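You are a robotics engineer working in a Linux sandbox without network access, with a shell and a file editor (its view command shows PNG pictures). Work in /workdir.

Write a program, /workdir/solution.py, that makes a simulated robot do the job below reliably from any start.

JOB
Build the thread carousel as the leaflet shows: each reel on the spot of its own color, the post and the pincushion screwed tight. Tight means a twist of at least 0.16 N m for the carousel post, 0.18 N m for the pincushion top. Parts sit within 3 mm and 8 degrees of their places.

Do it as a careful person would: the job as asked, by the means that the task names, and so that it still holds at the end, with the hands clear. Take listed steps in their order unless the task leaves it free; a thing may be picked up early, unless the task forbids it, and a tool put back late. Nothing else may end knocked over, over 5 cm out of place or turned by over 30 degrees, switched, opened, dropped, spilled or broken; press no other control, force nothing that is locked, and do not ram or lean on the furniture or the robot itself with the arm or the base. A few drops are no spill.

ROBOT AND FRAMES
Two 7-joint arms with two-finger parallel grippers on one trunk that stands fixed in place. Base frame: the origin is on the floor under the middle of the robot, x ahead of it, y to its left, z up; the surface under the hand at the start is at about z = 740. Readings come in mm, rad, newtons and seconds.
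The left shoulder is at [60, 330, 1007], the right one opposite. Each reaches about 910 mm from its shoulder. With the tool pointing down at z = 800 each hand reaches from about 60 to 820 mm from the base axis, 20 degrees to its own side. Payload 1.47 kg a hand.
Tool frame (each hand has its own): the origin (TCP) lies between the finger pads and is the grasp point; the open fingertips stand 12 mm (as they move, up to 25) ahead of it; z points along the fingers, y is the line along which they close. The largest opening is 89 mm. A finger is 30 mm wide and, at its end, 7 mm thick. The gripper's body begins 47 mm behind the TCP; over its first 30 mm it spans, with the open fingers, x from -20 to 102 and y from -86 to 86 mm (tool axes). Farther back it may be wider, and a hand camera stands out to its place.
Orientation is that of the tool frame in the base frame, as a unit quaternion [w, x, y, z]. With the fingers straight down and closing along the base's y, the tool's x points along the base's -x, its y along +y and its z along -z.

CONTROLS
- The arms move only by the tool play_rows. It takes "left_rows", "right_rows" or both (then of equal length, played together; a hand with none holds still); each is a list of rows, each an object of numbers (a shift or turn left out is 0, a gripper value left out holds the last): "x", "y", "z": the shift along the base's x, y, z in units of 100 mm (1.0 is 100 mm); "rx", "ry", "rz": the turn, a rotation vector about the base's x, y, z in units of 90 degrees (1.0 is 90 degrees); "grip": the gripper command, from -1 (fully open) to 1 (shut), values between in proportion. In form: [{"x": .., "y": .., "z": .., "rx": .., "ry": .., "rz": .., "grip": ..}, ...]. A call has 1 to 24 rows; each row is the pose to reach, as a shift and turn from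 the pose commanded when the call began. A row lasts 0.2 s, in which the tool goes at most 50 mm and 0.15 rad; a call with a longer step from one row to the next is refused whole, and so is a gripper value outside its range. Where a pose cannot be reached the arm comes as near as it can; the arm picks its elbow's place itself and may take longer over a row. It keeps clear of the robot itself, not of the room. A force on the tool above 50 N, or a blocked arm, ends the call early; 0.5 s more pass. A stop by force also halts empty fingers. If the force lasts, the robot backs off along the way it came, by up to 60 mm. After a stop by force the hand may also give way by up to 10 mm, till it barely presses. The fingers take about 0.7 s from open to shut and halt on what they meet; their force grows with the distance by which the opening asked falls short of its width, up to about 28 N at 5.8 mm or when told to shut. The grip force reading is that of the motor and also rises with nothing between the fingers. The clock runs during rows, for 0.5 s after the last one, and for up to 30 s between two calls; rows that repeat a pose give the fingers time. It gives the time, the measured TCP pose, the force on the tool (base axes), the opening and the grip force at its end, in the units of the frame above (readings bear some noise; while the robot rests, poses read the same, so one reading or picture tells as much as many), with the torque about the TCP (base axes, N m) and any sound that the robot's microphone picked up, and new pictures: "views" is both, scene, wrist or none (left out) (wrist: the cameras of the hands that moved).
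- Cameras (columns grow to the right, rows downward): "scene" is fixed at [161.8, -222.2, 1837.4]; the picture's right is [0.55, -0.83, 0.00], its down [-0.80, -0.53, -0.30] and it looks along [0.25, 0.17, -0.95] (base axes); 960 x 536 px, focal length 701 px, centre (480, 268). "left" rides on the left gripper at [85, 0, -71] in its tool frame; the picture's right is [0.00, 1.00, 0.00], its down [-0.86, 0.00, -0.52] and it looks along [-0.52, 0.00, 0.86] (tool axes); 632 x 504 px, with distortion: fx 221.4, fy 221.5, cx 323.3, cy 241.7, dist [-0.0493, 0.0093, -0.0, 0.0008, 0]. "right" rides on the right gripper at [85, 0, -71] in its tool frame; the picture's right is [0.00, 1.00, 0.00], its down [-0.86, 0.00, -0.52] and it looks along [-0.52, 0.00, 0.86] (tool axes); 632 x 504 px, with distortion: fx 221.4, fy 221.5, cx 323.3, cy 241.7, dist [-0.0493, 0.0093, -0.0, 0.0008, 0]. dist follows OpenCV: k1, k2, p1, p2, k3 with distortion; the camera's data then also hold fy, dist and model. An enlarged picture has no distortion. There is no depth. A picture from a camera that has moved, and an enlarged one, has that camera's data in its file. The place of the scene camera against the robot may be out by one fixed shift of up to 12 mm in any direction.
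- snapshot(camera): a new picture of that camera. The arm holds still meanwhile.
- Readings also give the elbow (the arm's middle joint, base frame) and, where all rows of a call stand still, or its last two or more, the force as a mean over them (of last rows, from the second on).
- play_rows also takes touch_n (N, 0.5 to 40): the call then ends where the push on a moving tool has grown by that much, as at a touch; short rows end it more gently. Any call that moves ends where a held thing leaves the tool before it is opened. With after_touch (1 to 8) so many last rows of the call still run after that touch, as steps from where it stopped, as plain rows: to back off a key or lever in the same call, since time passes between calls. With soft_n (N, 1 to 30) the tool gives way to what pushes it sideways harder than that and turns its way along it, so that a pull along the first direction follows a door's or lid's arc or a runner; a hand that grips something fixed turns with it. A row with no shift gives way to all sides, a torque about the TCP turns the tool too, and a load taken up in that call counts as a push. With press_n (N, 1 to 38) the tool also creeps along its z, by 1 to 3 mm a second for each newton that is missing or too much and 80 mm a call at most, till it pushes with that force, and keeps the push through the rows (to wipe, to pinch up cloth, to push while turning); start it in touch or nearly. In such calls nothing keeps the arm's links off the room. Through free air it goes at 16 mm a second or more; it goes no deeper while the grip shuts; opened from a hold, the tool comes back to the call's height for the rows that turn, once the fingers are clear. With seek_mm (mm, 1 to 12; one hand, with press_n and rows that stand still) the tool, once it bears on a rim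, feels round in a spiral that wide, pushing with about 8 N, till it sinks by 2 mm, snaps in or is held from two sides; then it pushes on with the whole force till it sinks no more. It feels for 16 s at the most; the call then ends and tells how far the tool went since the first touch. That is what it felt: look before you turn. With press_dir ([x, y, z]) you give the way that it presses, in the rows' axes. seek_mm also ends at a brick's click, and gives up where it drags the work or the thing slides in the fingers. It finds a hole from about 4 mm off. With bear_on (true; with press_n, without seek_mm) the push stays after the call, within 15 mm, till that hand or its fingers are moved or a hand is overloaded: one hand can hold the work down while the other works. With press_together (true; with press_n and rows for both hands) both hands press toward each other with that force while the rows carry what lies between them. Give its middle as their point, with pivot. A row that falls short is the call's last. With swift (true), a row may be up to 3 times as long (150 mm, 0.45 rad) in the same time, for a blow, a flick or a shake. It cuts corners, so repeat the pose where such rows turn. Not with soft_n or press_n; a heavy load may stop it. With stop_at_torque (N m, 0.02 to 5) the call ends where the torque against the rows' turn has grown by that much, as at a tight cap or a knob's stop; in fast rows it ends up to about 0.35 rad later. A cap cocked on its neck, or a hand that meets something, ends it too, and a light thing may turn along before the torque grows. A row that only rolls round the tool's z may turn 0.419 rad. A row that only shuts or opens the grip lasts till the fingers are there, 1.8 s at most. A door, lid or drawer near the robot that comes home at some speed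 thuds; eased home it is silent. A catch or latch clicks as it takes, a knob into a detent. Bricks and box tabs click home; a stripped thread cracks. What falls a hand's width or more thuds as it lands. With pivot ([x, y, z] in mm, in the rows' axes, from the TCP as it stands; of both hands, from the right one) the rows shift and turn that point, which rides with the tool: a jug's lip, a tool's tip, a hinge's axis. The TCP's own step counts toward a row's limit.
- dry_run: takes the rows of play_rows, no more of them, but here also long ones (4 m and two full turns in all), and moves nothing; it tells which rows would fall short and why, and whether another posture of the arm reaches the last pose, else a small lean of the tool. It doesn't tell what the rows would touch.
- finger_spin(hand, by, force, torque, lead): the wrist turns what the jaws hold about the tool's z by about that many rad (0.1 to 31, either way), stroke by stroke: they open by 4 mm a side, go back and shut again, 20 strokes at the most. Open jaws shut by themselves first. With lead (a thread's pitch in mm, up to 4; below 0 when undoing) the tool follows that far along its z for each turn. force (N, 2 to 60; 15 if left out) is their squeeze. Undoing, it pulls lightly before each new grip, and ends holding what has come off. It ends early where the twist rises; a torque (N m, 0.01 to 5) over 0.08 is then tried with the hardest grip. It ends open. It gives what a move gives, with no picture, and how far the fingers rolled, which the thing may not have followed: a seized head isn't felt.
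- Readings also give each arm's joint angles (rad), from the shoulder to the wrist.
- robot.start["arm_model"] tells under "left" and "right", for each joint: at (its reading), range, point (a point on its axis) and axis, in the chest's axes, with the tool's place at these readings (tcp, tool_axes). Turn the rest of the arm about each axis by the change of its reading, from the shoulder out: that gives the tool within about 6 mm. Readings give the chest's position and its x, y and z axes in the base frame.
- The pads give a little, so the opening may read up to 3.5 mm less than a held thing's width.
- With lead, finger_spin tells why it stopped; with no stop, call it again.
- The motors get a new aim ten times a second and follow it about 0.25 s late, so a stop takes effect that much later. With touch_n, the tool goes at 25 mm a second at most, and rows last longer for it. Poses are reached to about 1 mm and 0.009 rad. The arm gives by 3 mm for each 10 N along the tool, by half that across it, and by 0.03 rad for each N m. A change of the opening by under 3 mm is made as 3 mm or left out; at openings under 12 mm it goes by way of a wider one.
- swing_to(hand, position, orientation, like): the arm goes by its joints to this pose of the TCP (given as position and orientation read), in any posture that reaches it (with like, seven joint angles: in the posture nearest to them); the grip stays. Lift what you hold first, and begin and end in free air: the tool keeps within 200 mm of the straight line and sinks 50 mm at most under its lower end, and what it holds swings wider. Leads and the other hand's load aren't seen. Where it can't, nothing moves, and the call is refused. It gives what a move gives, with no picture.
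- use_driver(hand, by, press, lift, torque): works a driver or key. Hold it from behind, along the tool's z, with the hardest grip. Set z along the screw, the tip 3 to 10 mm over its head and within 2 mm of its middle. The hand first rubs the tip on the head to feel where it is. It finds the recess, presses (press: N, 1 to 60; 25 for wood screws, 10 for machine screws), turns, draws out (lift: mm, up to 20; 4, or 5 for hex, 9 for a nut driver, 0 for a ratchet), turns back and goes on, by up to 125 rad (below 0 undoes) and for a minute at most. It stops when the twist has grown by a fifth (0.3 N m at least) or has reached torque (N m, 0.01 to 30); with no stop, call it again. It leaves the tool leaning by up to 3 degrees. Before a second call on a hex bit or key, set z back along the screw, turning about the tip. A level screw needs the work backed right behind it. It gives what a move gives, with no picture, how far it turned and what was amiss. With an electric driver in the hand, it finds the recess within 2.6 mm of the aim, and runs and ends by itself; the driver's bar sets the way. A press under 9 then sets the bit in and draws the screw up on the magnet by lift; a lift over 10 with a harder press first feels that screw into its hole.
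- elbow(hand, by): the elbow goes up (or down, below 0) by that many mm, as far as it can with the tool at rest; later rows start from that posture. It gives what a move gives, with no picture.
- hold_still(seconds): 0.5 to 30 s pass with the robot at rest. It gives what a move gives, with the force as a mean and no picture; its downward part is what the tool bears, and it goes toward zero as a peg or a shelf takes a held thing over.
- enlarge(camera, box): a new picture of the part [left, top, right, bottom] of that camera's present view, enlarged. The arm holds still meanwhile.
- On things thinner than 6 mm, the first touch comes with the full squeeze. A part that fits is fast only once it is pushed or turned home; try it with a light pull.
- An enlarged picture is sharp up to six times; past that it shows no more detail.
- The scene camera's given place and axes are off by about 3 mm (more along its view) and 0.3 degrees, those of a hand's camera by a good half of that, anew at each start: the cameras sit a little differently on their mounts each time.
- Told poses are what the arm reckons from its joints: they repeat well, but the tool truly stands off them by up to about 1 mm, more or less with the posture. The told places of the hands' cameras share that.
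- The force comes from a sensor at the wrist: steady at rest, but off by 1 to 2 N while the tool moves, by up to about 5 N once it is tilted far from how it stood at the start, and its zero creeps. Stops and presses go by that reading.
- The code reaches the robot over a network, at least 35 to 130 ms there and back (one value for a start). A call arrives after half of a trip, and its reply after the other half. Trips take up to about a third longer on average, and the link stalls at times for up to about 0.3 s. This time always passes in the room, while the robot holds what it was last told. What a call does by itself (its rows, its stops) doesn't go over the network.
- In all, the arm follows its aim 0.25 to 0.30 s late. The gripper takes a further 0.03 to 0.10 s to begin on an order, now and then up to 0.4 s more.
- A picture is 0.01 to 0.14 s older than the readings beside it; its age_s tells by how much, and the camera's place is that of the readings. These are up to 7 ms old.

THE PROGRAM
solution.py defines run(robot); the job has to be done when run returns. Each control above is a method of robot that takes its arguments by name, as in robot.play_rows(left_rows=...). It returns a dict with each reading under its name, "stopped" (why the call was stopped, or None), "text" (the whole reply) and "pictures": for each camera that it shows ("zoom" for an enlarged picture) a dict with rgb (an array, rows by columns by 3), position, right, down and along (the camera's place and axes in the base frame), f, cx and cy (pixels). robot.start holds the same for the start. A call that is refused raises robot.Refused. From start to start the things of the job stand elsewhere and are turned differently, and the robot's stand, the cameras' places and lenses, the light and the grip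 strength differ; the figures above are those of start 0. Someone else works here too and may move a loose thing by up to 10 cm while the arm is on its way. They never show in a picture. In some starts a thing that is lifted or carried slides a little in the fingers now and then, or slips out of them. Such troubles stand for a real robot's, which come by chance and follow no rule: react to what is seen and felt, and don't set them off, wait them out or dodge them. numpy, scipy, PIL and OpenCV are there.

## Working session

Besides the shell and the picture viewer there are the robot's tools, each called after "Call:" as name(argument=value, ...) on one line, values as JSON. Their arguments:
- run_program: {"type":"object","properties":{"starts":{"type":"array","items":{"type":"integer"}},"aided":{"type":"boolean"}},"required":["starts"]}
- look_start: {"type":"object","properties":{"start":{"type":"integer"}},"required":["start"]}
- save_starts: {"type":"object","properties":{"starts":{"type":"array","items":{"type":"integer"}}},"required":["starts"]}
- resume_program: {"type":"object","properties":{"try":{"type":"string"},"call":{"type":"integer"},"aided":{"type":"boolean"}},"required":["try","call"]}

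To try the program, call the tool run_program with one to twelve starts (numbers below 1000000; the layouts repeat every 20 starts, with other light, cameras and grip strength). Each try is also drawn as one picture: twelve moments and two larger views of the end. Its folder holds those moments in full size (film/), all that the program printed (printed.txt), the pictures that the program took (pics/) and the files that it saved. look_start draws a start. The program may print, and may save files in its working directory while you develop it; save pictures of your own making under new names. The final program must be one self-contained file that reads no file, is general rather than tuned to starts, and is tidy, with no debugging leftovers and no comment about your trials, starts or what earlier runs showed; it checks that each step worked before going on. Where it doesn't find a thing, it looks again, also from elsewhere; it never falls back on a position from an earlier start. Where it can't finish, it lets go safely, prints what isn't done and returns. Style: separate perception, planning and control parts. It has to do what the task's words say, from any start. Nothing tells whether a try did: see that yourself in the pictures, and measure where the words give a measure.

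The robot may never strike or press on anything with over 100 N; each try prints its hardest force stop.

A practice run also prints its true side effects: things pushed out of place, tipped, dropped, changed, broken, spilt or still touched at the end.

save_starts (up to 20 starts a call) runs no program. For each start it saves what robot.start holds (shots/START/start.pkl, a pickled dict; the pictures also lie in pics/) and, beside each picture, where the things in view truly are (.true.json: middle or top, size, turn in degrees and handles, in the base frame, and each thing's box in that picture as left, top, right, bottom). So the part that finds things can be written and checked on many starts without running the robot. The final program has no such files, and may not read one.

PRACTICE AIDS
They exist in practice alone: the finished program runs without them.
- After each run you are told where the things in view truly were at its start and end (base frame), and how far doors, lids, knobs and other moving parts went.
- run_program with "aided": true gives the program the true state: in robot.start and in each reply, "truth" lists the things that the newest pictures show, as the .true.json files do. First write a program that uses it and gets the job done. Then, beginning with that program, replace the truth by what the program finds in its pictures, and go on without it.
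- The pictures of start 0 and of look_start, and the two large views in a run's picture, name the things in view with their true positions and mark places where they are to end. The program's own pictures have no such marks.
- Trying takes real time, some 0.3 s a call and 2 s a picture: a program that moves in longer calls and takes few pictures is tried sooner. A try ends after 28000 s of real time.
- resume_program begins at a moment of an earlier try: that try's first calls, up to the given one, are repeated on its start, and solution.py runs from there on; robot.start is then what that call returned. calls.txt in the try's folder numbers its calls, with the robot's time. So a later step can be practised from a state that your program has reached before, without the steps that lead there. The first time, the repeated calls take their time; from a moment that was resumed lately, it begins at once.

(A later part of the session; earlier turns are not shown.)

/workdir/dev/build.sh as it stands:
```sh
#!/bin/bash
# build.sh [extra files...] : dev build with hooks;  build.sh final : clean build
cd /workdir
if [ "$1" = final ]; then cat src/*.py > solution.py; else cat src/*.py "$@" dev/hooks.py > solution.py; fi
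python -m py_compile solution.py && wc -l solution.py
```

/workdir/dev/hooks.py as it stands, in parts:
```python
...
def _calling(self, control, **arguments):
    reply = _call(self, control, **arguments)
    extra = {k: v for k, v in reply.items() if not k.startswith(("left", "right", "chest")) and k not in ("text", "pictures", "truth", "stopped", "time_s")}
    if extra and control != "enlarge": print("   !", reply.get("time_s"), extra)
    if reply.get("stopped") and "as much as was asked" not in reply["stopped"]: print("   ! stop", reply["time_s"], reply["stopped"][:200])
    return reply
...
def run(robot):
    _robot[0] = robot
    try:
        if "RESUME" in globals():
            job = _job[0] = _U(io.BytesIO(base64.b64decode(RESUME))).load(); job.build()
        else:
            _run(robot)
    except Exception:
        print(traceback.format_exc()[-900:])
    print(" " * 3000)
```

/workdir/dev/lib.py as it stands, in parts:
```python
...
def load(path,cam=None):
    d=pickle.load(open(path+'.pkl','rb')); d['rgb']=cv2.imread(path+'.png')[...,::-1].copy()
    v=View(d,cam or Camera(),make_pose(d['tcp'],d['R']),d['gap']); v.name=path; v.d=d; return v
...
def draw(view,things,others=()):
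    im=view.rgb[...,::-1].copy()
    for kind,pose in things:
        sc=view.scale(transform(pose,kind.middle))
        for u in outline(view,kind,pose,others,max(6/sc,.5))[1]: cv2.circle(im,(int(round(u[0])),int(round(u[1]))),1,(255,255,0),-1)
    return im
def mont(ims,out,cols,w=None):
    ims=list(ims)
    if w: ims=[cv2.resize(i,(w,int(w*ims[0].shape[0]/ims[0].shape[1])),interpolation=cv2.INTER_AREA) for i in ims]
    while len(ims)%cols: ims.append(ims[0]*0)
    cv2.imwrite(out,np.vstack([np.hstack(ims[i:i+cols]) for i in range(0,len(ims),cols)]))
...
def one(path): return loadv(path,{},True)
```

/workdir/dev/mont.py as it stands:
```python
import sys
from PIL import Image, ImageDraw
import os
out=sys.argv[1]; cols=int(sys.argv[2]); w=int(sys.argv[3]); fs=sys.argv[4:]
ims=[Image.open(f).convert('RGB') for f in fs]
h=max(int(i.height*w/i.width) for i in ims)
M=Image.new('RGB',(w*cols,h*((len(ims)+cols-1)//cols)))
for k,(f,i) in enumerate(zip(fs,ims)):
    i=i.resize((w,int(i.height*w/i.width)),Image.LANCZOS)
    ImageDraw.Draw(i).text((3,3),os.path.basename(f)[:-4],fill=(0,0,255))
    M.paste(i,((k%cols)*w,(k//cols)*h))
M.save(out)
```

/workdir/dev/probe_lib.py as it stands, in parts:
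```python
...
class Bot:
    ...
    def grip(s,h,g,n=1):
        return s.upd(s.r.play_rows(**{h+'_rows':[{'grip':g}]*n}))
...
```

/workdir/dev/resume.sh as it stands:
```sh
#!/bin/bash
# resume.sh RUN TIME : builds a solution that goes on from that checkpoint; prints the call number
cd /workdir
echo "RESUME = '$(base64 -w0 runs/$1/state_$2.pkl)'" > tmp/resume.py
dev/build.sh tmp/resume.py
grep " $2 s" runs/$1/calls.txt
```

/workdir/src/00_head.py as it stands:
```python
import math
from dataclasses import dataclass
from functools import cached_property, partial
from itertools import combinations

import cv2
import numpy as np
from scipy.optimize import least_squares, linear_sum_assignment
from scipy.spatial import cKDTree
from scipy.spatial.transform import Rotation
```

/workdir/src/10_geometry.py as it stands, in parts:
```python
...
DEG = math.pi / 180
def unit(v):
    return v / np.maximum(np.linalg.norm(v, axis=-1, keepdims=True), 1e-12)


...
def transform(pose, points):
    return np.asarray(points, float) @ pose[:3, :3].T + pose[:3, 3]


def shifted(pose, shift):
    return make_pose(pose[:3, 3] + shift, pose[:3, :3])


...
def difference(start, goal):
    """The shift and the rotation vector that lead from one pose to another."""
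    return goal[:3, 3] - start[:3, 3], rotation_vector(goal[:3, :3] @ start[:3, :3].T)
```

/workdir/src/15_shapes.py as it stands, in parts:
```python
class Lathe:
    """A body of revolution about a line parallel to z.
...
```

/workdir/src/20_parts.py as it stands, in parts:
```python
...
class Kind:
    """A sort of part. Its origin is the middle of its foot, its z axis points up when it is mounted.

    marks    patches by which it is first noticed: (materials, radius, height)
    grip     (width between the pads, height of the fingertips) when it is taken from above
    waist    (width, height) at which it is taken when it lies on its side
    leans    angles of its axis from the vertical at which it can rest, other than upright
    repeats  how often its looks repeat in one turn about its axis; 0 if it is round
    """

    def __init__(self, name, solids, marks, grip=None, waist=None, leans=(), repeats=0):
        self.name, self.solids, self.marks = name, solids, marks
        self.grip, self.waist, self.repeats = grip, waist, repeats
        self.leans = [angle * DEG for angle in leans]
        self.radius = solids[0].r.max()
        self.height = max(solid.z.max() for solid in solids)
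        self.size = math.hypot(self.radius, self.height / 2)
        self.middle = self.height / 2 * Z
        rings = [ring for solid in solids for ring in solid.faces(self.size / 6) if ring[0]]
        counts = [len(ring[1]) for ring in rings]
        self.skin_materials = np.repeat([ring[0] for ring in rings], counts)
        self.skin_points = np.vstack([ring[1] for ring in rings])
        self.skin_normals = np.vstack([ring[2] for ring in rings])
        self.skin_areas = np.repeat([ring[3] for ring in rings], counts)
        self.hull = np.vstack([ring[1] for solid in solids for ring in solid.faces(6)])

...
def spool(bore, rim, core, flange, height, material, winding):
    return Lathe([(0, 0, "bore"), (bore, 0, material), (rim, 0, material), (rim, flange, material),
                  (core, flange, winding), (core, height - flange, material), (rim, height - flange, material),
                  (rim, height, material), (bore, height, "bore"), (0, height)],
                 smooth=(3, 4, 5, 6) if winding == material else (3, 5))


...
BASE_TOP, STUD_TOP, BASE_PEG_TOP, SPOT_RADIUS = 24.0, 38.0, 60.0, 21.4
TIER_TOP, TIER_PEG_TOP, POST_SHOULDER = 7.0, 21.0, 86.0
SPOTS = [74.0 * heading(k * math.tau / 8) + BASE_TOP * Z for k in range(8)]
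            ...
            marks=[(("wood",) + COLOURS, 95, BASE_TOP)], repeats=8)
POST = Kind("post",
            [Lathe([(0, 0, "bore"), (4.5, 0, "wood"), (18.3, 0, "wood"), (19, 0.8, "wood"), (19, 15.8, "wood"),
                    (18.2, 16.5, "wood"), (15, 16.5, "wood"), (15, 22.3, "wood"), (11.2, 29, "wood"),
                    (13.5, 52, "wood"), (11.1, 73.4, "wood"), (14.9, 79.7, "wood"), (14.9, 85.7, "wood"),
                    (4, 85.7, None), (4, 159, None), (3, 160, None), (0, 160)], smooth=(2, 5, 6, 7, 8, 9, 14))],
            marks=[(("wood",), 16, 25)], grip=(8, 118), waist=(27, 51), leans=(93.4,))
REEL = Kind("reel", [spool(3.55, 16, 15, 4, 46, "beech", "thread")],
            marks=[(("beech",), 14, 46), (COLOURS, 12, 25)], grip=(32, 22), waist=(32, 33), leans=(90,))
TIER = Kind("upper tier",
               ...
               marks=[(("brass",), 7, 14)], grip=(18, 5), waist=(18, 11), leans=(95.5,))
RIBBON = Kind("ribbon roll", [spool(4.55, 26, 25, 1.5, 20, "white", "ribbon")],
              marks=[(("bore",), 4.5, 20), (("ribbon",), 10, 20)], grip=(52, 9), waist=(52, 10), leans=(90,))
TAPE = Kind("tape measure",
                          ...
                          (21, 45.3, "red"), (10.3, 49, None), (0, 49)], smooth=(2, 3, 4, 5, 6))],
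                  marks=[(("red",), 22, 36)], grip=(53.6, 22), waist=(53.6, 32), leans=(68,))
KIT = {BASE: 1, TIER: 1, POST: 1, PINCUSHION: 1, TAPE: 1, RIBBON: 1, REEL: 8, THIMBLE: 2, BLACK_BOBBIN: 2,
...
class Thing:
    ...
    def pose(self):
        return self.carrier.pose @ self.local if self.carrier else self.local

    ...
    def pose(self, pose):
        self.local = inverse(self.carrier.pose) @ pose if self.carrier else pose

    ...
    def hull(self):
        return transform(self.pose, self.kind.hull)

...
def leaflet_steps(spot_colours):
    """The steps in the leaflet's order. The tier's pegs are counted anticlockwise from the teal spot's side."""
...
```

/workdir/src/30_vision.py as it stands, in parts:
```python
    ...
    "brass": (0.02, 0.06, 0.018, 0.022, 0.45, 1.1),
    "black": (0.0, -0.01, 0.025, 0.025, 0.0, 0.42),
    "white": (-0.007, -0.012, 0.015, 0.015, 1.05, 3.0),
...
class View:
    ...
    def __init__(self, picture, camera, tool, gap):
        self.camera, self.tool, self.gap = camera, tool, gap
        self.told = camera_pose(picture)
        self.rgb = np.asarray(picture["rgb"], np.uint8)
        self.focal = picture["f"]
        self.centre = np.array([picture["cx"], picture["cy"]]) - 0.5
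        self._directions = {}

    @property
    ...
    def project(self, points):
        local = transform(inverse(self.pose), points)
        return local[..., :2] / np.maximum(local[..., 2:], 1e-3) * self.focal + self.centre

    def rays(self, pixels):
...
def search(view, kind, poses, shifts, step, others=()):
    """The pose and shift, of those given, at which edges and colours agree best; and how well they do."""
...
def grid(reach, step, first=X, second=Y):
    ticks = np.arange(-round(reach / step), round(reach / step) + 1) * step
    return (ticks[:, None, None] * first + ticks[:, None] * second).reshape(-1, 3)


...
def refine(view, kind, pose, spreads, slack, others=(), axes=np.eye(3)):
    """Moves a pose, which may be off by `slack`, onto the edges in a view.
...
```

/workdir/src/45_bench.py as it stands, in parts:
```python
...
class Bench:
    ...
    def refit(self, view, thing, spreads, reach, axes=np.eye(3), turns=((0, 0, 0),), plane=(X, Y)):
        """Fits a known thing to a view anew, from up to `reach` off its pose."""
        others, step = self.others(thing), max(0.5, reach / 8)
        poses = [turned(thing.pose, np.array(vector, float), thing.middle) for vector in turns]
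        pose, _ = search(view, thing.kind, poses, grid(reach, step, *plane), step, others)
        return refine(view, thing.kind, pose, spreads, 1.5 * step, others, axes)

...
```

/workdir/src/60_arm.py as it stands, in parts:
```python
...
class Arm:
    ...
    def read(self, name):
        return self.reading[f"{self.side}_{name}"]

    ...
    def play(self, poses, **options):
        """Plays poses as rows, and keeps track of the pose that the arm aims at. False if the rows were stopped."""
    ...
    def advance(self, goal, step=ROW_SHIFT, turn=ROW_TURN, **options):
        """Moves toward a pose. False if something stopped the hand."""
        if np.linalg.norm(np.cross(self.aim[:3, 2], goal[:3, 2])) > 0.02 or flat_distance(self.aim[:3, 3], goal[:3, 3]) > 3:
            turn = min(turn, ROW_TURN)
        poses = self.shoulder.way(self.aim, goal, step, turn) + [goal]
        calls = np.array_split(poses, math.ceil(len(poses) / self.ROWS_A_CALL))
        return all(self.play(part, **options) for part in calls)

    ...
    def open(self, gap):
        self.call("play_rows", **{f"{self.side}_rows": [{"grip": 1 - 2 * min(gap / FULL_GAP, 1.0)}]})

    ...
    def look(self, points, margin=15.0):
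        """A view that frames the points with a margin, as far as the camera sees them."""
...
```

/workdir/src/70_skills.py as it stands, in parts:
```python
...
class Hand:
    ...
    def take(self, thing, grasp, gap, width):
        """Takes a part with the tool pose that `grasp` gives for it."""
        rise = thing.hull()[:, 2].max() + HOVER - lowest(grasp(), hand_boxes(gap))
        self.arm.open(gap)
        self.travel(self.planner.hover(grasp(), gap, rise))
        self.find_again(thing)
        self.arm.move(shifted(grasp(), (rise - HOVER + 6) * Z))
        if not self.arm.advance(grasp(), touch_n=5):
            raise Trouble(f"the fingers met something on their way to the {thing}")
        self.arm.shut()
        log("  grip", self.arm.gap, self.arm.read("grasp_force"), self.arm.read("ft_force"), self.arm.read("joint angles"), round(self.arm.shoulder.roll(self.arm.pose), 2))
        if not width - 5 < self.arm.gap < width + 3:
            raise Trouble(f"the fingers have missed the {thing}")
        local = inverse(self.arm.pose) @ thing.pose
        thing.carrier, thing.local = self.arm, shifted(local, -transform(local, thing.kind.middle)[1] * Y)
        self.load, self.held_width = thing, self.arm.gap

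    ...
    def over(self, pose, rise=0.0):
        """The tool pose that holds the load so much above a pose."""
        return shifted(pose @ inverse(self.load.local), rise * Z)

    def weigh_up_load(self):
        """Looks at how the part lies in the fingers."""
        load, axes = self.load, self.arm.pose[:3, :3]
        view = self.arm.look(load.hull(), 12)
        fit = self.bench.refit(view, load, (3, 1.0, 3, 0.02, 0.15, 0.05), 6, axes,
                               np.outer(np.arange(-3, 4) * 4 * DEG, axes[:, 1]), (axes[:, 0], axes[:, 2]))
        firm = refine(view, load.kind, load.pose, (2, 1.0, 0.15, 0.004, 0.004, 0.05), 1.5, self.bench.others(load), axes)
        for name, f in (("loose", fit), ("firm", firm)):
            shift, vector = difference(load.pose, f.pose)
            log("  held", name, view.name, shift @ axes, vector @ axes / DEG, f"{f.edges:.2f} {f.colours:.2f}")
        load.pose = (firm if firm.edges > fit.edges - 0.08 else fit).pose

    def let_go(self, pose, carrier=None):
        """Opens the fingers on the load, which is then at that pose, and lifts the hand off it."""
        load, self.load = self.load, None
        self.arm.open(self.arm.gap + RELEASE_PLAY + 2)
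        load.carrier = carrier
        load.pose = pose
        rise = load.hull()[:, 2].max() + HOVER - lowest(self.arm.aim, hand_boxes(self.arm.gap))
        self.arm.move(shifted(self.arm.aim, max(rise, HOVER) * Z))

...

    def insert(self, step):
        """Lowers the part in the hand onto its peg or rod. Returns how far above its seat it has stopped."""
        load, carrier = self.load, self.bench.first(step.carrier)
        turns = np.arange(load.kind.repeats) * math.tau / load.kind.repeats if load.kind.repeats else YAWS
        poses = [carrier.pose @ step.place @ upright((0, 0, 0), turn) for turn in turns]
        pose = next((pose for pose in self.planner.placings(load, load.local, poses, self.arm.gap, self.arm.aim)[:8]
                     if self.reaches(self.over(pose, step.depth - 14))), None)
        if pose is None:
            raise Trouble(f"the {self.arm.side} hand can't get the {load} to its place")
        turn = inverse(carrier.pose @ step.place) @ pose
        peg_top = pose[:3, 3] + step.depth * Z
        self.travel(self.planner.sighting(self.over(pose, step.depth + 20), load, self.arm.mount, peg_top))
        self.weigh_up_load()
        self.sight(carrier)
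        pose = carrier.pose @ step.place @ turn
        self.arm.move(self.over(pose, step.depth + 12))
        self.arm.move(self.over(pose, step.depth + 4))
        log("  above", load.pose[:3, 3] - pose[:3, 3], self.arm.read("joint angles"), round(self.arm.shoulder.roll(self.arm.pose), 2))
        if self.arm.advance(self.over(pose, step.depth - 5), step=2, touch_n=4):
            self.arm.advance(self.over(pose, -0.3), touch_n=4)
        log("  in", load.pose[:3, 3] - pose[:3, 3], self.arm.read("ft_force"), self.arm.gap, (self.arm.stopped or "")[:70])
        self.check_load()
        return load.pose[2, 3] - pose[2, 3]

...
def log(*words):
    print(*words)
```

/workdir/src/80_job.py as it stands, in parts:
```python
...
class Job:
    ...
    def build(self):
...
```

```bash
cd /workdir; python - <<'E'
import re
def sub(f,a,b,n=1):
    s=open(f).read(); assert s.count(a)>=1,(f,a); open(f,'w').write(s.replace(a,b) if n==0 else s.replace(a,b,n))
f='src/20_parts.py'
s=open(f).read()
a=s.index('POST = Kind("post"'); b=s.index('REEL = Kind')
s=s[:a]+'''POST = Kind("post",
            [Lathe([(0, 0, "bore"), (4.5, 0, "wood"), (18.2, 0, "wood"), (18.9, 0.8, "wood"), (18.9, 15.5, "wood"),
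                    (18.1, 16.2, "wood"), (14.7, 16.2, "wood"), (14.7, 21, "wood"), (10.9, 27.7, "wood"),
                    (13.3, 49.6, "wood"), (11, 73.2, "wood"), (14.9, 78, "wood"), (14.9, POST_SHOULDER, "wood"),
                    (4, POST_SHOULDER, None), (4, 147, "steel"), (4, 157.2, "steel"), (3, 159, "steel"), (0, 159)],
                   smooth=(2, 5, 6, 7, 8, 9, 10, 15))],
            marks=[(("wood",), 16, 25)], grip=(8, 118), waist=(26.6, 50), leans=(93.4,))
'''+s[b:]
s=s.replace("= 7.0, 21.0, 86.0","= 7.0, 21.0, 85.0")
s=s.replace('spool(4.55, 26, 25, 1.5, 20, "white", "ribbon")','spool(4.5, 25.7, 24.7, 2, 20, "white", "ribbon")')
s=s.replace('grip=(52, 9), waist=(52, 10), leans=(90,))','grip=(51.4, 9), waist=(51.4, 10),\n              leans=(90,), soft=True)')
s=s.replace('waist=(53.6, 32), leans=(68,))','waist=(53.6, 32), leans=(68,), soft=True)')
s=s.replace("leans=(), repeats=0):","leans=(), repeats=0, soft=False):")
s=s.replace("self.grip, self.waist, self.repeats = grip, waist, repeats","self.grip, self.waist, self.repeats, self.soft = grip, waist, repeats, soft")
s=s.replace('''0 if it is round
''','''0 if it is round
    soft     whether it gives in the grip
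''')
open(f,'w').write(s)
f='src/30_vision.py'
sub(f,'''    "black": (''','''    "steel": (0.0, -0.005, 0.03, 0.03, 0.15, 1.5),
    "black": (''')
sub(f,'''        self._directions = {}
''','''        self.aspect, self._directions = np.ones(2), {}
''')
sub(f,'''* self.focal + self.centre
''','''* self.focal * self.aspect + self.centre

    def squeezed(self, factor):
        """The same view, for fitting a part that the fingers have squeezed to that share of its width."""
        view = copy(self)
        view.aspect = np.array([factor, 1.0])
        return view
''')
sub('src/00_head.py','from dataclasses','from copy import copy\nfrom dataclasses')
sub('src/70_skills.py','''        view = self.arm.look(load.hull(), 12)
''','''        view = self.arm.look(load.hull(), 12)
        if load.kind.soft:
            view = view.squeezed(min((self.arm.gap + 0.8) / load.kind.grip[0], 1.0))
''')
sub('src/70_skills.py','''if not width - 5 < self.arm.gap < width + 3:''','''if not width - (16 if thing.kind.soft else 5) < self.arm.gap < width + 3:''')
sub('dev/hooks.py','''.load(); job.build()''','''.load()
            new = leaflet_steps(job.bench.spot_colours)
            for a, b in zip(new, job.steps):
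                a.part = b.part
                if a.part: a.part.local[2, 3] = a.place[2, 3]
            job.steps = new
            for h in job.hands: h.arm.reading.update(robot.start)
            job.build()''')
sub('dev/hooks.py','''if extra and control != "enlarge":''','''extra = {k: v for k, v in extra.items() if not k.startswith("stopped in")}
    if extra and control != "enlarge":''')
E
ls runs/014_start1/state*; dev/resume.sh 014_start1 578.8
```

```text
runs/014_start1/state_209.3.pkl
runs/014_start1/state_233.6.pkl
runs/014_start1/state_257.3.pkl
runs/014_start1/state_281.6.pkl
runs/014_start1/state_307.6.pkl
runs/014_start1/state_332.1.pkl
runs/014_start1/state_361.9.pkl
runs/014_start1/state_385.5.pkl
runs/014_start1/state_409.4.pkl
runs/014_start1/state_436.3.pkl
runs/014_start1/state_463.8.pkl
runs/014_start1/state_483.5.pkl
runs/014_start1/state_506.7.pkl
runs/014_start1/state_532.7.pkl
runs/014_start1/state_555.7.pkl
runs/014_start1/state_578.8.pkl
runs/014_start1/state_87.1.pkl
1623 solution.py
461 578.8 s play_rows
```

Call:
resume_program(try="014_start1", call=461, aided=true)

```text
start 1: the program ran to its end; ended at 600 s after 19 calls; force stops 0; side effects: car ribbon is still touched; picture: runs/015_start1/film.png
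truly, at the start (base frame, mm): quilting thread reel middle [476.0, 185.0, 763.0], turned -138.0 degrees; quilting thread reel middle [323.0, 186.0, 763.0], turned -102.0 degrees; quilting thread reel middle [252.0, 298.0, 763.0], turned 42.0 degrees; quilting thread reel middle [384.0, 218.0, 763.0], turned 149.0 degrees; quilting thread reel middle [262.0, 213.0, 763.0], turned 123.0 degrees; quilting thread reel middle [341.0, 304.0, 763.0], turned 173.0 degrees; quilting thread reel middle [454.0, 325.0, 763.0], turned 139.0 degrees; quilting thread reel middle [582.0, 92.0, 763.0], turned 118.0 degrees; upper tier middle [440.0, -227.0, 751.0], turned 116.0 degrees; brass thimble middle [556.0, -237.0, 751.0], turned 132.0 degrees; wound bobbin middle [503.0, -465.0, 746.0], turned -143.0 degrees; wound bobbin middle [299.0, -197.0, 746.0], turned 107.0 degrees; brass thimble middle [594.0, -121.0, 751.0], turned 27.0 degrees; wound bobbin middle [543.0, -343.0, 746.0], turned 166.0 degrees; wound bobbin middle [406.0, -351.0, 746.0], turned 153.0 degrees; ribbon roll middle [251.0, -330.0, 750.0], turned -111.0 degrees
truly, at the end (base frame, mm): quilting thread reel middle [351.0, 0.0, 787.0], turned -44.0 degrees; quilting thread reel middle [372.0, -52.0, 787.0], turned -176.0 degrees; quilting thread reel middle [425.0, -75.0, 787.0], turned -33.0 degrees; quilting thread reel middle [477.0, -52.0, 787.0], turned 98.0 degrees; quilting thread reel middle [498.0, 0.0, 787.0], turned 168.0 degrees; quilting thread reel middle [478.0, 52.0, 787.0], turned -169.0 degrees; quilting thread reel middle [425.0, 74.0, 787.0], turned -140.0 degrees; quilting thread reel middle [373.0, 52.0, 787.0], turned 80.0 degrees; upper tier middle [425.0, 0.0, 860.0],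 turned 151.0 degrees; brass thimble middle [470.0, 0.0, 867.0], turned 179.0 degrees; wound bobbin middle [402.0, -39.0, 862.0], turned -84.0 degrees; wound bobbin middle [448.0, -38.0, 862.0], turned 120.0 degrees; brass thimble middle [380.0, 0.0, 867.0], turned 50.0 degrees; wound bobbin middle [447.0, 39.0, 862.0], turned 166.0 degrees; wound bobbin middle [401.0, 39.0, 862.0], turned -159.0 degrees; ribbon roll middle [426.0, 1.0, 933.0], turned -123.0 degrees
```

```bash
cd /workdir; grep -v '^ *$' runs/015_start1/printed.txt | cut -c1-200; python dev/mont.py tmp/m.png 2 632 runs/015_start1/v00[0-3].jpg
```

```text
STEP 16 ribbon roll t=578.8
 pick ribbon roll right 228 -14 73.4
  settle ribbon roll v000 [ 251.2  -329.15  740.16] [0.25 2.69 0.16] 0.0 0.88 0.88
  grip 49.5 25.6 [0.0, -0.1, 0.1] [-0.344, -0.452, 0.644, 3.046, 0.201, 0.679, -0.787] -0.65
  held loose v001 [-1.79 -0.03  1.98] [ 0.06 -0.65 -0.09] 0.95 0.70
  held firm v001 [-0.1   0.56  0.15] [-0.03  0.03  1.23] 0.63 0.71
  settle base v002 [424.97  -0.35 739.83] [-0.25 -0.05 -0.17] 0.1 0.97 0.51
  settle post v003 [425.15  -0.11 763.83] [ 0.13  0.25 -0.  ] 0.0 0.89 0.97
  above [ 0.42 -0.38 56.65] [-0.129, 0.504, 1.073, 1.634, -0.372, 1.497, 0.384] 0.1
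  in [-0.18  0.82 50.95] [-0.1, -0.3, 0.3] 49.5 stopped in row 6 (right hand): the force on the tool changed by as muc
Traceback (most recent call last):
  File "solution.py", line 1618, in run
    job.build()
    ~~~~~~~~~^^
  File "solution.py", line 1548, in build
    self.do(step)
    ~~~~~~~^^^^^^
  File "solution.py", line 1538, in do
    hand.mount(step)
    ~~~~~~~~~~^^^^^^
  File "solution.py", line 1422, in mount
    raise Trouble(f"the {self.load} has stuck {short:.0f} mm above its seat")
<run_path>.Trouble: the ribbon roll has stuck 51 mm above its seat
```

View /workdir/tmp/m.png

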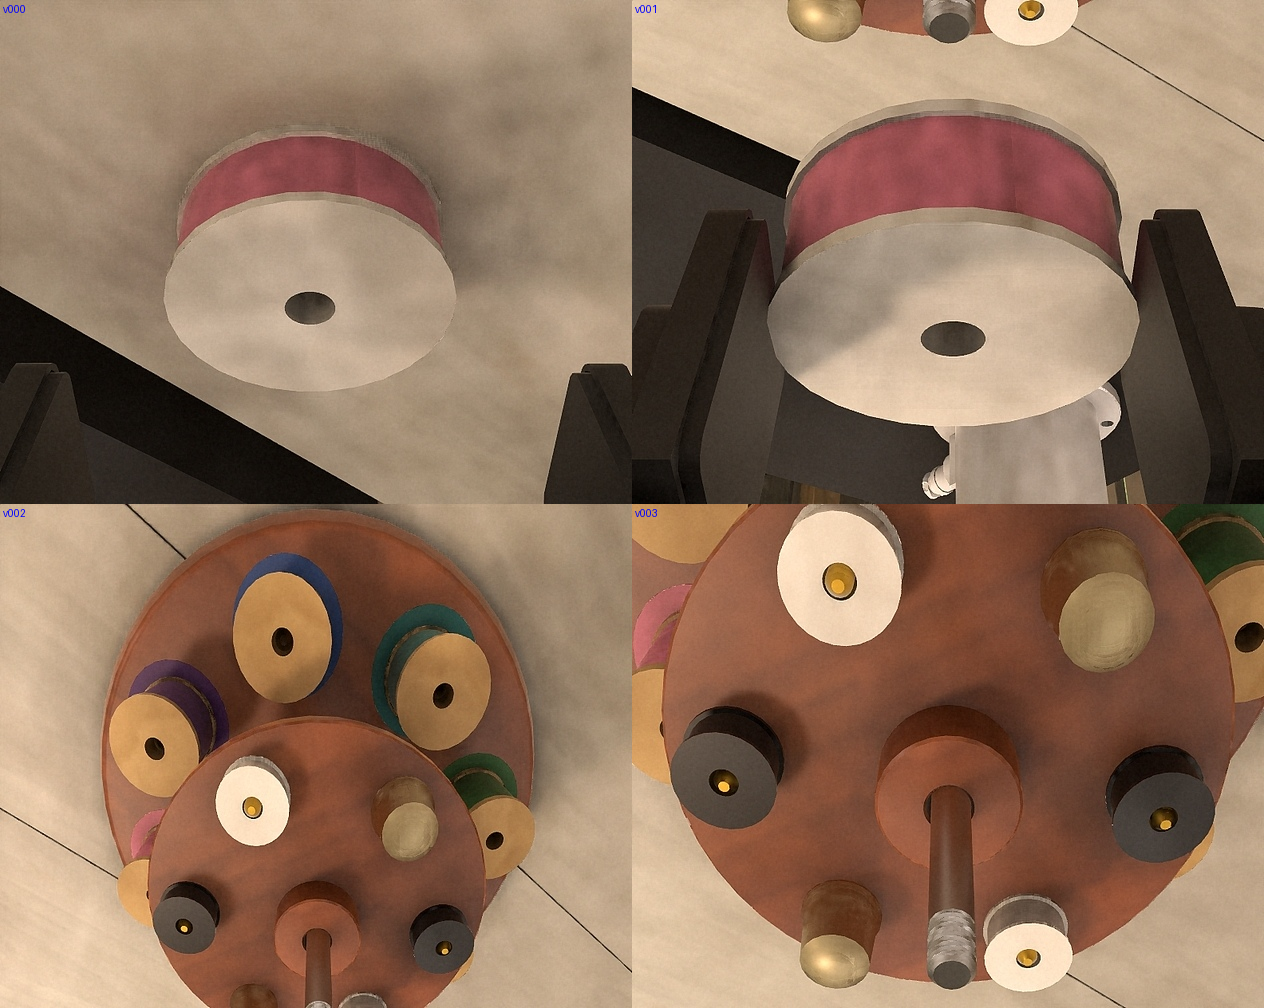

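```bash
cd /workdir; cat > dev/t_rib.py <<'E'
exec(open('/workdir/dev/lib.py').read())
v=one('runs/015_start1/v001')
def pose_of(v,name): return [t[2] for t in v.d['things'] if t[0]==name][0]
p=pose_of(v,'ribbon roll'); ax=v.tool[:3,:3]
ims=[]
for s in (1,.98,.97,.96,.95,.94,.93):
    w=v.squeezed(s)
    q,m=search(w,RIBBON,[p],grid(3,.25,ax[:,0],ax[:,2]),.25)
    f=refine(w,RIBBON,q,(3,1,3,.02,.15,.05),1,(),ax)
    print(s,difference(p,f.pose)[0]@ax,difference(p,f.pose)[1]@ax/DEG,round(f.edges,2))
    if s in(1,.96): ims.append(draw(w,[(RIBBON,f.pose)]))
mont(ims,'tmp/m.png',2,800)
E
python dev/t_rib.py
```

```text
1 [-1.67  0.5   1.83] [-0.31 -0.65  0.46] 0.64
0.98 [-1.91 -0.03  2.08] [ 0.07 -0.69 -0.1 ] 0.93
0.97 [-1.23 -0.04  1.43] [ 0.09 -0.46 -0.14] 0.91
0.96 [-0.65 -0.03  0.85] [ 0.1  -0.27 -0.14] 0.88
0.95 [ 0.39 -0.04 -0.09] [ 0.09  0.11 -0.14] 0.73
0.94 [ 1.58 -0.05 -1.17] [ 0.09  0.56 -0.14] 0.73
0.93 [ 2.38 -0.05 -1.93] [ 0.1   0.85 -0.16] 0.74
```

```bash
cd /workdir; cat > dev/ed.py <<'E'
def sub(f,a,b):
    f='/workdir/src/'+f if not f.startswith('/') else f
    s=open(f).read(); assert s.count(a)==1,(f,s.count(a),a); open(f,'w').write(s.replace(a,b))
def between(f,a,b,new):
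    f='/workdir/src/'+f if not f.startswith('/') else f
    s=open(f).read(); i=s.index(a); j=s.index(b,i) if b else len(s); open(f,'w').write(s[:i]+new+s[j:])
E
python - <<'E'
import sys; sys.path.insert(0,'/workdir/dev')
from ed import *
sub('20_parts.py','grip=(51.4, 9), waist=(51.4, 10)','grip=(52, 9), waist=(52, 10)')
between('70_skills.py','    def weigh_up_load','    def let_go','''    def weigh_up_load(self):
        """Looks at how the part lies in the fingers."""
        load, axes = self.load, self.arm.pose[:3, :3]
        view = self.arm.look(load.hull(), 12)
        if load.kind.soft:
            view = view.squeezed(min(self.arm.gap / load.kind.grip[0], 1.0))
        fit = self.bench.refit(view, load, (3, 1.0, 3, 0.02, 0.15, 0.05), 6, axes,
                               np.outer(np.arange(-3, 4) * 4 * DEG, axes[:, 1]), (axes[:, 0], axes[:, 2]))
        shift, vector = transform(fit.pose, load.kind.middle) - load.middle, difference(load.pose, fit.pose)[1]
        ray, plumb = unit(load.middle - view.eye), axes @ self.plumb
        depth = shift @ plumb / (ray @ plumb)
        firm = abs(depth) < (3.5 if load.kind.soft else 1.2) and np.linalg.norm(shift - depth * ray) < 1.6 and abs(vector @ axes[:, 1]) < 1.5 * DEG
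        log("  held", view.name, shift @ axes, vector @ axes / DEG, f"{fit.edges:.2f} {fit.colours:.2f}", "firm" if firm else "SLID", (shift - depth * ray) @ axes)
        load.pose = shifted(load.pose, shift - depth * ray) if firm else fit.pose

''')
sub('70_skills.py','self.load, self.held_width = thing, self.arm.gap','self.load, self.held_width, self.plumb = thing, self.arm.gap, self.arm.pose[2, :3]')
E
dev/resume.sh 014_start1 578.8
```

```text
1624 solution.py
461 578.8 s play_rows
```

Call:
resume_program(try="014_start1", call=461, aided=true)

```text
start 1: the program ran to its end; ended at 602 s after 20 calls; force stops 0; side effects: car ribbon is still touched; picture: runs/016_start1/film.png
truly, at the start (base frame, mm): quilting thread reel middle [476.0, 185.0, 763.0], turned -138.0 degrees; quilting thread reel middle [323.0, 186.0, 763.0], turned -102.0 degrees; quilting thread reel middle [252.0, 298.0, 763.0], turned 42.0 degrees; quilting thread reel middle [384.0, 218.0, 763.0], turned 149.0 degrees; quilting thread reel middle [262.0, 213.0, 763.0], turned 123.0 degrees; quilting thread reel middle [341.0, 304.0, 763.0], turned 173.0 degrees; quilting thread reel middle [454.0, 325.0, 763.0], turned 139.0 degrees; quilting thread reel middle [582.0, 92.0, 763.0], turned 118.0 degrees; upper tier middle [440.0, -227.0, 751.0], turned 116.0 degrees; brass thimble middle [556.0, -237.0, 751.0], turned 132.0 degrees; wound bobbin middle [503.0, -465.0, 746.0], turned -143.0 degrees; wound bobbin middle [299.0, -197.0, 746.0], turned 107.0 degrees; brass thimble middle [594.0, -121.0, 751.0], turned 27.0 degrees; wound bobbin middle [543.0, -343.0, 746.0], turned 166.0 degrees; wound bobbin middle [406.0, -351.0, 746.0], turned 153.0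 degrees; ribbon roll middle [251.0, -330.0, 750.0], turned -111.0 degrees
truly, at the end (base frame, mm): quilting thread reel middle [351.0, 0.0, 787.0], turned -44.0 degrees; quilting thread reel middle [372.0, -52.0, 787.0], turned -176.0 degrees; quilting thread reel middle [425.0, -75.0, 787.0], turned -33.0 degrees; quilting thread reel middle [477.0, -52.0, 787.0], turned 98.0 degrees; quilting thread reel middle [498.0, 0.0, 787.0], turned 168.0 degrees; quilting thread reel middle [478.0, 52.0, 787.0], turned -169.0 degrees; quilting thread reel middle [425.0, 74.0, 787.0], turned -140.0 degrees; quilting thread reel middle [373.0, 52.0, 787.0], turned 80.0 degrees; upper tier middle [425.0, 0.0, 860.0], turned 151.0 degrees; brass thimble middle [470.0, 0.0, 867.0], turned 179.0 degrees; wound bobbin middle [402.0, -39.0, 862.0], turned -84.0 degrees; wound bobbin middle [448.0, -38.0, 862.0], turned 120.0 degrees; brass thimble middle [380.0, 0.0, 867.0], turned 50.0 degrees; wound bobbin middle [447.0, 39.0, 862.0], turned 166.0 degrees; wound bobbin middle [401.0, 39.0, 862.0], turned -159.0 degrees; ribbon roll middle [424.0, 0.0, 921.0], turned -123.0 degrees
```

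```bash
cd /workdir; grep -v '^ *$' runs/016_start1/printed.txt | cut -c1-240
```

```text
STEP 16 ribbon roll t=578.8
 pick ribbon roll right 228 -14 74
  settle ribbon roll v000 [ 250.86 -329.26  740.02] [-0.09  2.58  0.02] 0.0 0.86 0.88
  grip 49.5 25.6 [-0.4, -1.4, 4.0] [-0.33, -0.447, 0.623, 3.046, 0.182, 0.675, -0.775] -0.64
  held v001 [ 0.42 -0.13 -0.18] [-0.09  0.04  0.14] 0.73 0.69 firm [ 0.32 -0.13 -0.08]
  settle base v002 [425.07  -0.4  739.88] [-0.15 -0.09 -0.12] 0.0 0.97 0.52
  settle post v003 [425.04  -0.15 763.88] [-0.07  0.25 -0.  ] 0.0 0.92 0.98
  above [ 0.16  0.04 56.64] [-0.129, 0.513, 1.077, 1.632, -0.375, 1.506, 0.386] 0.09
  in [-0.04  0.94 40.04] [0.2, -0.1, 0.2] 49.5 stopped in row 1 (right hand): the force on the tool changed by as muc
Traceback (most recent call last):
  File "solution.py", line 1619, in run
    job.build()
    ~~~~~~~~~^^
  File "solution.py", line 1549, in build
    self.do(step)
    ~~~~~~~^^^^^^
  File "solution.py", line 1539, in do
    hand.mount(step)
    ~~~~~~~~~~^^^^^^
  File "solution.py", line 1423, in mount
    raise Trouble(f"the {self.load} has stuck {short:.0f} mm above its seat")
<run_path>.Trouble: the ribbon roll has stuck 40 mm above its seat
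```

```bash
cd /workdir; python - <<'E'
import sys; sys.path.insert(0,'/workdir/dev')
from ed import *
sub('70_skills.py','''        if self.arm.advance(self.over(pose, step.depth - 5), step=2, touch_n=4):
            self.arm.advance(self.over(pose, -0.3), touch_n=4)
''','''        if self.lower(pose[2, 3] + step.depth - 5, step=2, touch_n=4):
            self.lower(pose[2, 3] - 0.3, touch_n=6)
''')
sub('70_skills.py','''    def insert(self, step):''','''    def lower(self, level, **options):
        """Lowers the load straight down to a level, for as long as it gets on. False if it has stuck."""
        for _ in range(6):
            height = self.load.pose[2, 3]
            arrived = self.arm.advance(shifted(self.arm.aim, (level - height) * Z), **options)
            log("   lower", round(level, 1), self.load.pose[:3, 3], self.arm.read("ft_force"), arrived)
            if arrived or self.load.pose[2, 3] < level + 0.8:
                return True
            if self.load.pose[2, 3] > height - 0.7:
                break
        return False

    def insert(self, step):''')
E
dev/resume.sh 014_start1 578.8
```

```text
1636 solution.py
461 578.8 s play_rows
```

Call:
resume_program(try="014_start1", call=461, aided=true)

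```text
start 1: the program ran to its end; ended at 603 s after 21 calls; force stops 0; side effects: car ribbon is still touched; picture: runs/017_start1/film.png
truly, at the start (base frame, mm): quilting thread reel middle [476.0, 185.0, 763.0], turned -138.0 degrees; quilting thread reel middle [323.0, 186.0, 763.0], turned -102.0 degrees; quilting thread reel middle [252.0, 298.0, 763.0], turned 42.0 degrees; quilting thread reel middle [384.0, 218.0, 763.0], turned 149.0 degrees; quilting thread reel middle [262.0, 213.0, 763.0], turned 123.0 degrees; quilting thread reel middle [341.0, 304.0, 763.0], turned 173.0 degrees; quilting thread reel middle [454.0, 325.0, 763.0], turned 139.0 degrees; quilting thread reel middle [582.0, 92.0, 763.0], turned 118.0 degrees; upper tier middle [440.0, -227.0, 751.0], turned 116.0 degrees; brass thimble middle [556.0, -237.0, 751.0], turned 132.0 degrees; wound bobbin middle [503.0, -465.0, 746.0], turned -143.0 degrees; wound bobbin middle [299.0, -197.0, 746.0], turned 107.0 degrees; brass thimble middle [594.0, -121.0, 751.0], turned 27.0 degrees; wound bobbin middle [543.0, -343.0, 746.0], turned 166.0 degrees; wound bobbin middle [406.0, -351.0, 746.0], turned 153.0 degrees; ribbon roll middle [251.0, -330.0, 750.0], turned -111.0 degrees
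truly, at the end (base frame, mm): quilting thread reel middle [351.0, 0.0, 787.0], turned -44.0 degrees; quilting thread reel middle [372.0, -52.0, 787.0], turned -176.0 degrees; quilting thread reel middle [425.0, -75.0, 787.0], turned -33.0 degrees; quilting thread reel middle [477.0, -52.0, 787.0], turned 98.0 degrees; quilting thread reel middle [498.0, 0.0, 787.0], turned 168.0 degrees; quilting thread reel middle [478.0, 52.0, 787.0], turned -169.0 degrees; quilting thread reel middle [425.0, 74.0, 787.0], turned -140.0 degrees; quilting thread reel middle [373.0, 52.0, 787.0], turned 80.0 degrees; upper tier middle [425.0, 0.0, 860.0], turned 151.0 degrees; brass thimble middle [470.0, 0.0, 867.0], turned 179.0 degrees; wound bobbin middle [402.0, -39.0, 862.0], turned -84.0 degrees; wound bobbin middle [448.0, -38.0, 862.0], turned 120.0 degrees; brass thimble middle [380.0, 0.0, 867.0], turned 50.0 degrees; wound bobbin middle [447.0, 39.0, 862.0], turned 166.0 degrees; wound bobbin middle [401.0, 39.0, 862.0], turned -159.0 degrees; ribbon roll middle [424.0, -1.0, 921.0], turned -123.0 degrees
```

```bash
cd /workdir; grep -v '^ *$' runs/017_start1/printed.txt | cut -c1-240
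```

```text
STEP 16 ribbon roll t=578.8
 pick ribbon roll right 228 -14 74
  settle ribbon roll v000 [ 251.08 -329.24  740.19] [0.12 2.6  0.19] -0.0 0.88 0.88
  grip 49.5 25.6 [0.0, -0.2, 0.2] [-0.346, -0.447, 0.644, 3.044, 0.197, 0.677, -0.785] -0.64
  held v001 [ 0.59 -0.13 -0.06] [-0.12  0.01  0.19] 0.74 0.66 firm [ 0.7  -0.13 -0.17]
  settle base v002 [425.03  -0.44 739.89] [-0.19 -0.13 -0.11] 0.0 0.97 0.51
  settle post v003 [425.1   -0.18 763.89] [0.03 0.26 0.  ] 0.0 0.89 0.99
  above [-0.09  0.39 56.21] [-0.122, 0.51, 1.066, 1.632, -0.367, 1.506, 0.38] 0.09
   lower 917.9 [425.23   0.34 917.51] [0.4, 0.0, -0.1] True
   lower 870.6 [425.57   0.32 911.32] [0.2, -0.6, 0.6] False
   lower 870.6 [425.57   0.32 911.32] [0.2, -0.2, 0.3] False
  in [ 0.46  0.5  40.43] [0.2, -0.2, 0.3] 49.5 stopped in row 1 (right hand): the force on the tool changed by as muc
Traceback (most recent call last):
  File "solution.py", line 1631, in run
    job.build()
    ~~~~~~~~~^^
  File "solution.py", line 1561, in build
    self.do(step)
    ~~~~~~~^^^^^^
  File "solution.py", line 1551, in do
    hand.mount(step)
    ~~~~~~~~~~^^^^^^
  File "solution.py", line 1435, in mount
    raise Trouble(f"the {self.load} has stuck {short:.0f} mm above its seat")
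<run_path>.Trouble: the ribbon roll has stuck 40 mm above its seat
```

```bash
cd /workdir; python - <<'E'
import sys; sys.path.insert(0,'/workdir/dev')
from ed import *
sub('70_skills.py','''            if self.load.pose[2, 3] > height - 0.7:
                break
''','''            if self.load.pose[2, 3] > height - 0.7:
                self.arm.play([self.arm.aim] * 2, press_n=8, seek_mm=3, press_dir=[0, 0, -1])
                log("   seek", self.load.pose[:3, 3], self.arm.read("ft_force"), self.arm.reading["time_s"], self.arm.reading["text"][-900:])
                if self.load.pose[2, 3] > height - 1.5:
                    break
''')
E
dev/resume.sh 014_start1 578.8
```

```text
1639 solution.py
461 578.8 s play_rows
```

Call:
resume_program(try="014_start1", call=461, aided=true)

```text
start 1: the program ran to its end; ended at 612 s after 27 calls; force stops 0; side effects: none; picture: runs/018_start1/film.png
truly, at the start (base frame, mm): quilting thread reel middle [476.0, 185.0, 763.0], turned -138.0 degrees; quilting thread reel middle [323.0, 186.0, 763.0], turned -102.0 degrees; quilting thread reel middle [252.0, 298.0, 763.0], turned 42.0 degrees; quilting thread reel middle [384.0, 218.0, 763.0], turned 149.0 degrees; quilting thread reel middle [262.0, 213.0, 763.0], turned 123.0 degrees; quilting thread reel middle [341.0, 304.0, 763.0], turned 173.0 degrees; quilting thread reel middle [454.0, 325.0, 763.0], turned 139.0 degrees; quilting thread reel middle [582.0, 92.0, 763.0], turned 118.0 degrees; upper tier middle [440.0, -227.0, 751.0], turned 116.0 degrees; brass thimble middle [556.0, -237.0, 751.0], turned 132.0 degrees; wound bobbin middle [503.0, -465.0, 746.0], turned -143.0 degrees; wound bobbin middle [299.0, -197.0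, 746.0], turned 107.0 degrees; brass thimble middle [594.0, -121.0, 751.0], turned 27.0 degrees; wound bobbin middle [543.0, -343.0, 746.0], turned 166.0 degrees; wound bobbin middle [406.0, -351.0, 746.0], turned 153.0 degrees; ribbon roll middle [251.0, -330.0, 750.0], turned -111.0 degrees
truly, at the end (base frame, mm): quilting thread reel middle [351.0, 0.0, 787.0], turned -44.0 degrees; quilting thread reel middle [372.0, -52.0, 787.0], turned -176.0 degrees; quilting thread reel middle [425.0, -75.0, 787.0], turned -33.0 degrees; quilting thread reel middle [477.0, -52.0, 787.0], turned 98.0 degrees; quilting thread reel middle [498.0, 0.0, 787.0], turned 168.0 degrees; quilting thread reel middle [478.0, 52.0, 787.0], turned -169.0 degrees; quilting thread reel middle [425.0, 74.0, 787.0], turned -140.0 degrees; quilting thread reel middle [373.0, 52.0, 787.0], turned 80.0 degrees; upper tier middle [425.0, 0.0, 860.0], turned 151.0 degrees; brass thimble middle [470.0, 0.0, 867.0], turned 179.0 degrees; wound bobbin middle [403.0, -39.0, 862.0], turned -84.0 degrees; wound bobbin middle [448.0, -38.0, 862.0], turned 120.0 degrees; brass thimble middle [380.0, 0.0, 867.0], turned 50.0 degrees; wound bobbin middle [447.0, 39.0, 862.0], turned 166.0 degrees; wound bobbin middle [402.0, 39.0, 862.0], turned -159.0 degrees; ribbon roll middle [425.0, 0.0, 881.0], turned -123.0 degrees
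```

```bash
cd /workdir; grep -v '^ *$' runs/018_start1/printed.txt | cut -c1-400
```

```text
STEP 16 ribbon roll t=578.8
 pick ribbon roll right 228 -14 74
  settle ribbon roll v000 [ 251.06 -329.19  740.08] [0.11 2.65 0.08] -0.0 0.87 0.88
  grip 49.5 25.6 [0.0, -0.2, 0.2] [-0.337, -0.445, 0.632, 3.046, 0.185, 0.677, -0.773] -0.64
  held v001 [ 0.65  0.04 -0.54] [-0.01  0.08  0.02] 0.75 0.67 firm [ 0.2   0.05 -0.05]
  settle base v002 [425.19  -0.42 739.89] [-0.02 -0.11 -0.11] 0.0 0.98 0.50
  settle post v003 [425.22  -0.16 763.89] [-0.02  0.26 -0.  ] 0.0 0.92 0.99
  above [ 0.33  0.4  55.98] [-0.127, 0.51, 1.07, 1.634, -0.367, 1.503, 0.38] 0.09
   lower 917.9 [425.35   0.24 917.67] [-0.2, -0.3, -0.2] True
   lower 870.6 [425.57   0.08 871.58] [-0.1, -0.7, 1.5] True
  in [0.35 0.23 0.68] [-0.1, -0.7, 1.5] 49.5 
  settle ribbon roll v004 [425.     0.09 870.92] [-0.22  0.24  0.02] 0.0 0.89 0.70
STEP 17 tape measure t=606.1
 pick tape measure right 144 -14 70
hand for hand in hands if self.engage(hand).pick(part)), None)
  File "solution.py", line 1551, in <genexpr>
    hand = next((hand for hand in hands if self.engage(hand).pick(part)), None)
                                           ~~~~~~~~~~~~~~~~~~~~~~^^^^^^
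  File "solution.py", line 1325, in pick
    self.take(thing, lambda: top_grasp(thing, yaw, tilt), gap, thing.kind.grip[0])
    ~~~~~~~~~^^^^^^^^^^^^^^^^^^^^^^^^^^^^^^^^^^^^^^^^^^^^^^^^^^^^^^^^^^^^^^^^^^^^^
  File "solution.py", line 1303, in take
    self.travel(self.planner.hover(grasp(), gap, rise))
    ~~~~~~~~~~~^^^^^^^^^^^^^^^^^^^^^^^^^^^^^^^^^^^^^^^^
  File "solution.py", line 1262, in travel
    self.arm.move(corner)
    ~~~~~~~~~~~~~^^^^^^^^
  File "solution.py", line 1193, in move
    raise Trouble(f"the {self.side} hand fell short by {np.linalg.norm(shift):.0f} mm")
<run_path>.Trouble: the right hand fell short by 23 mm
```

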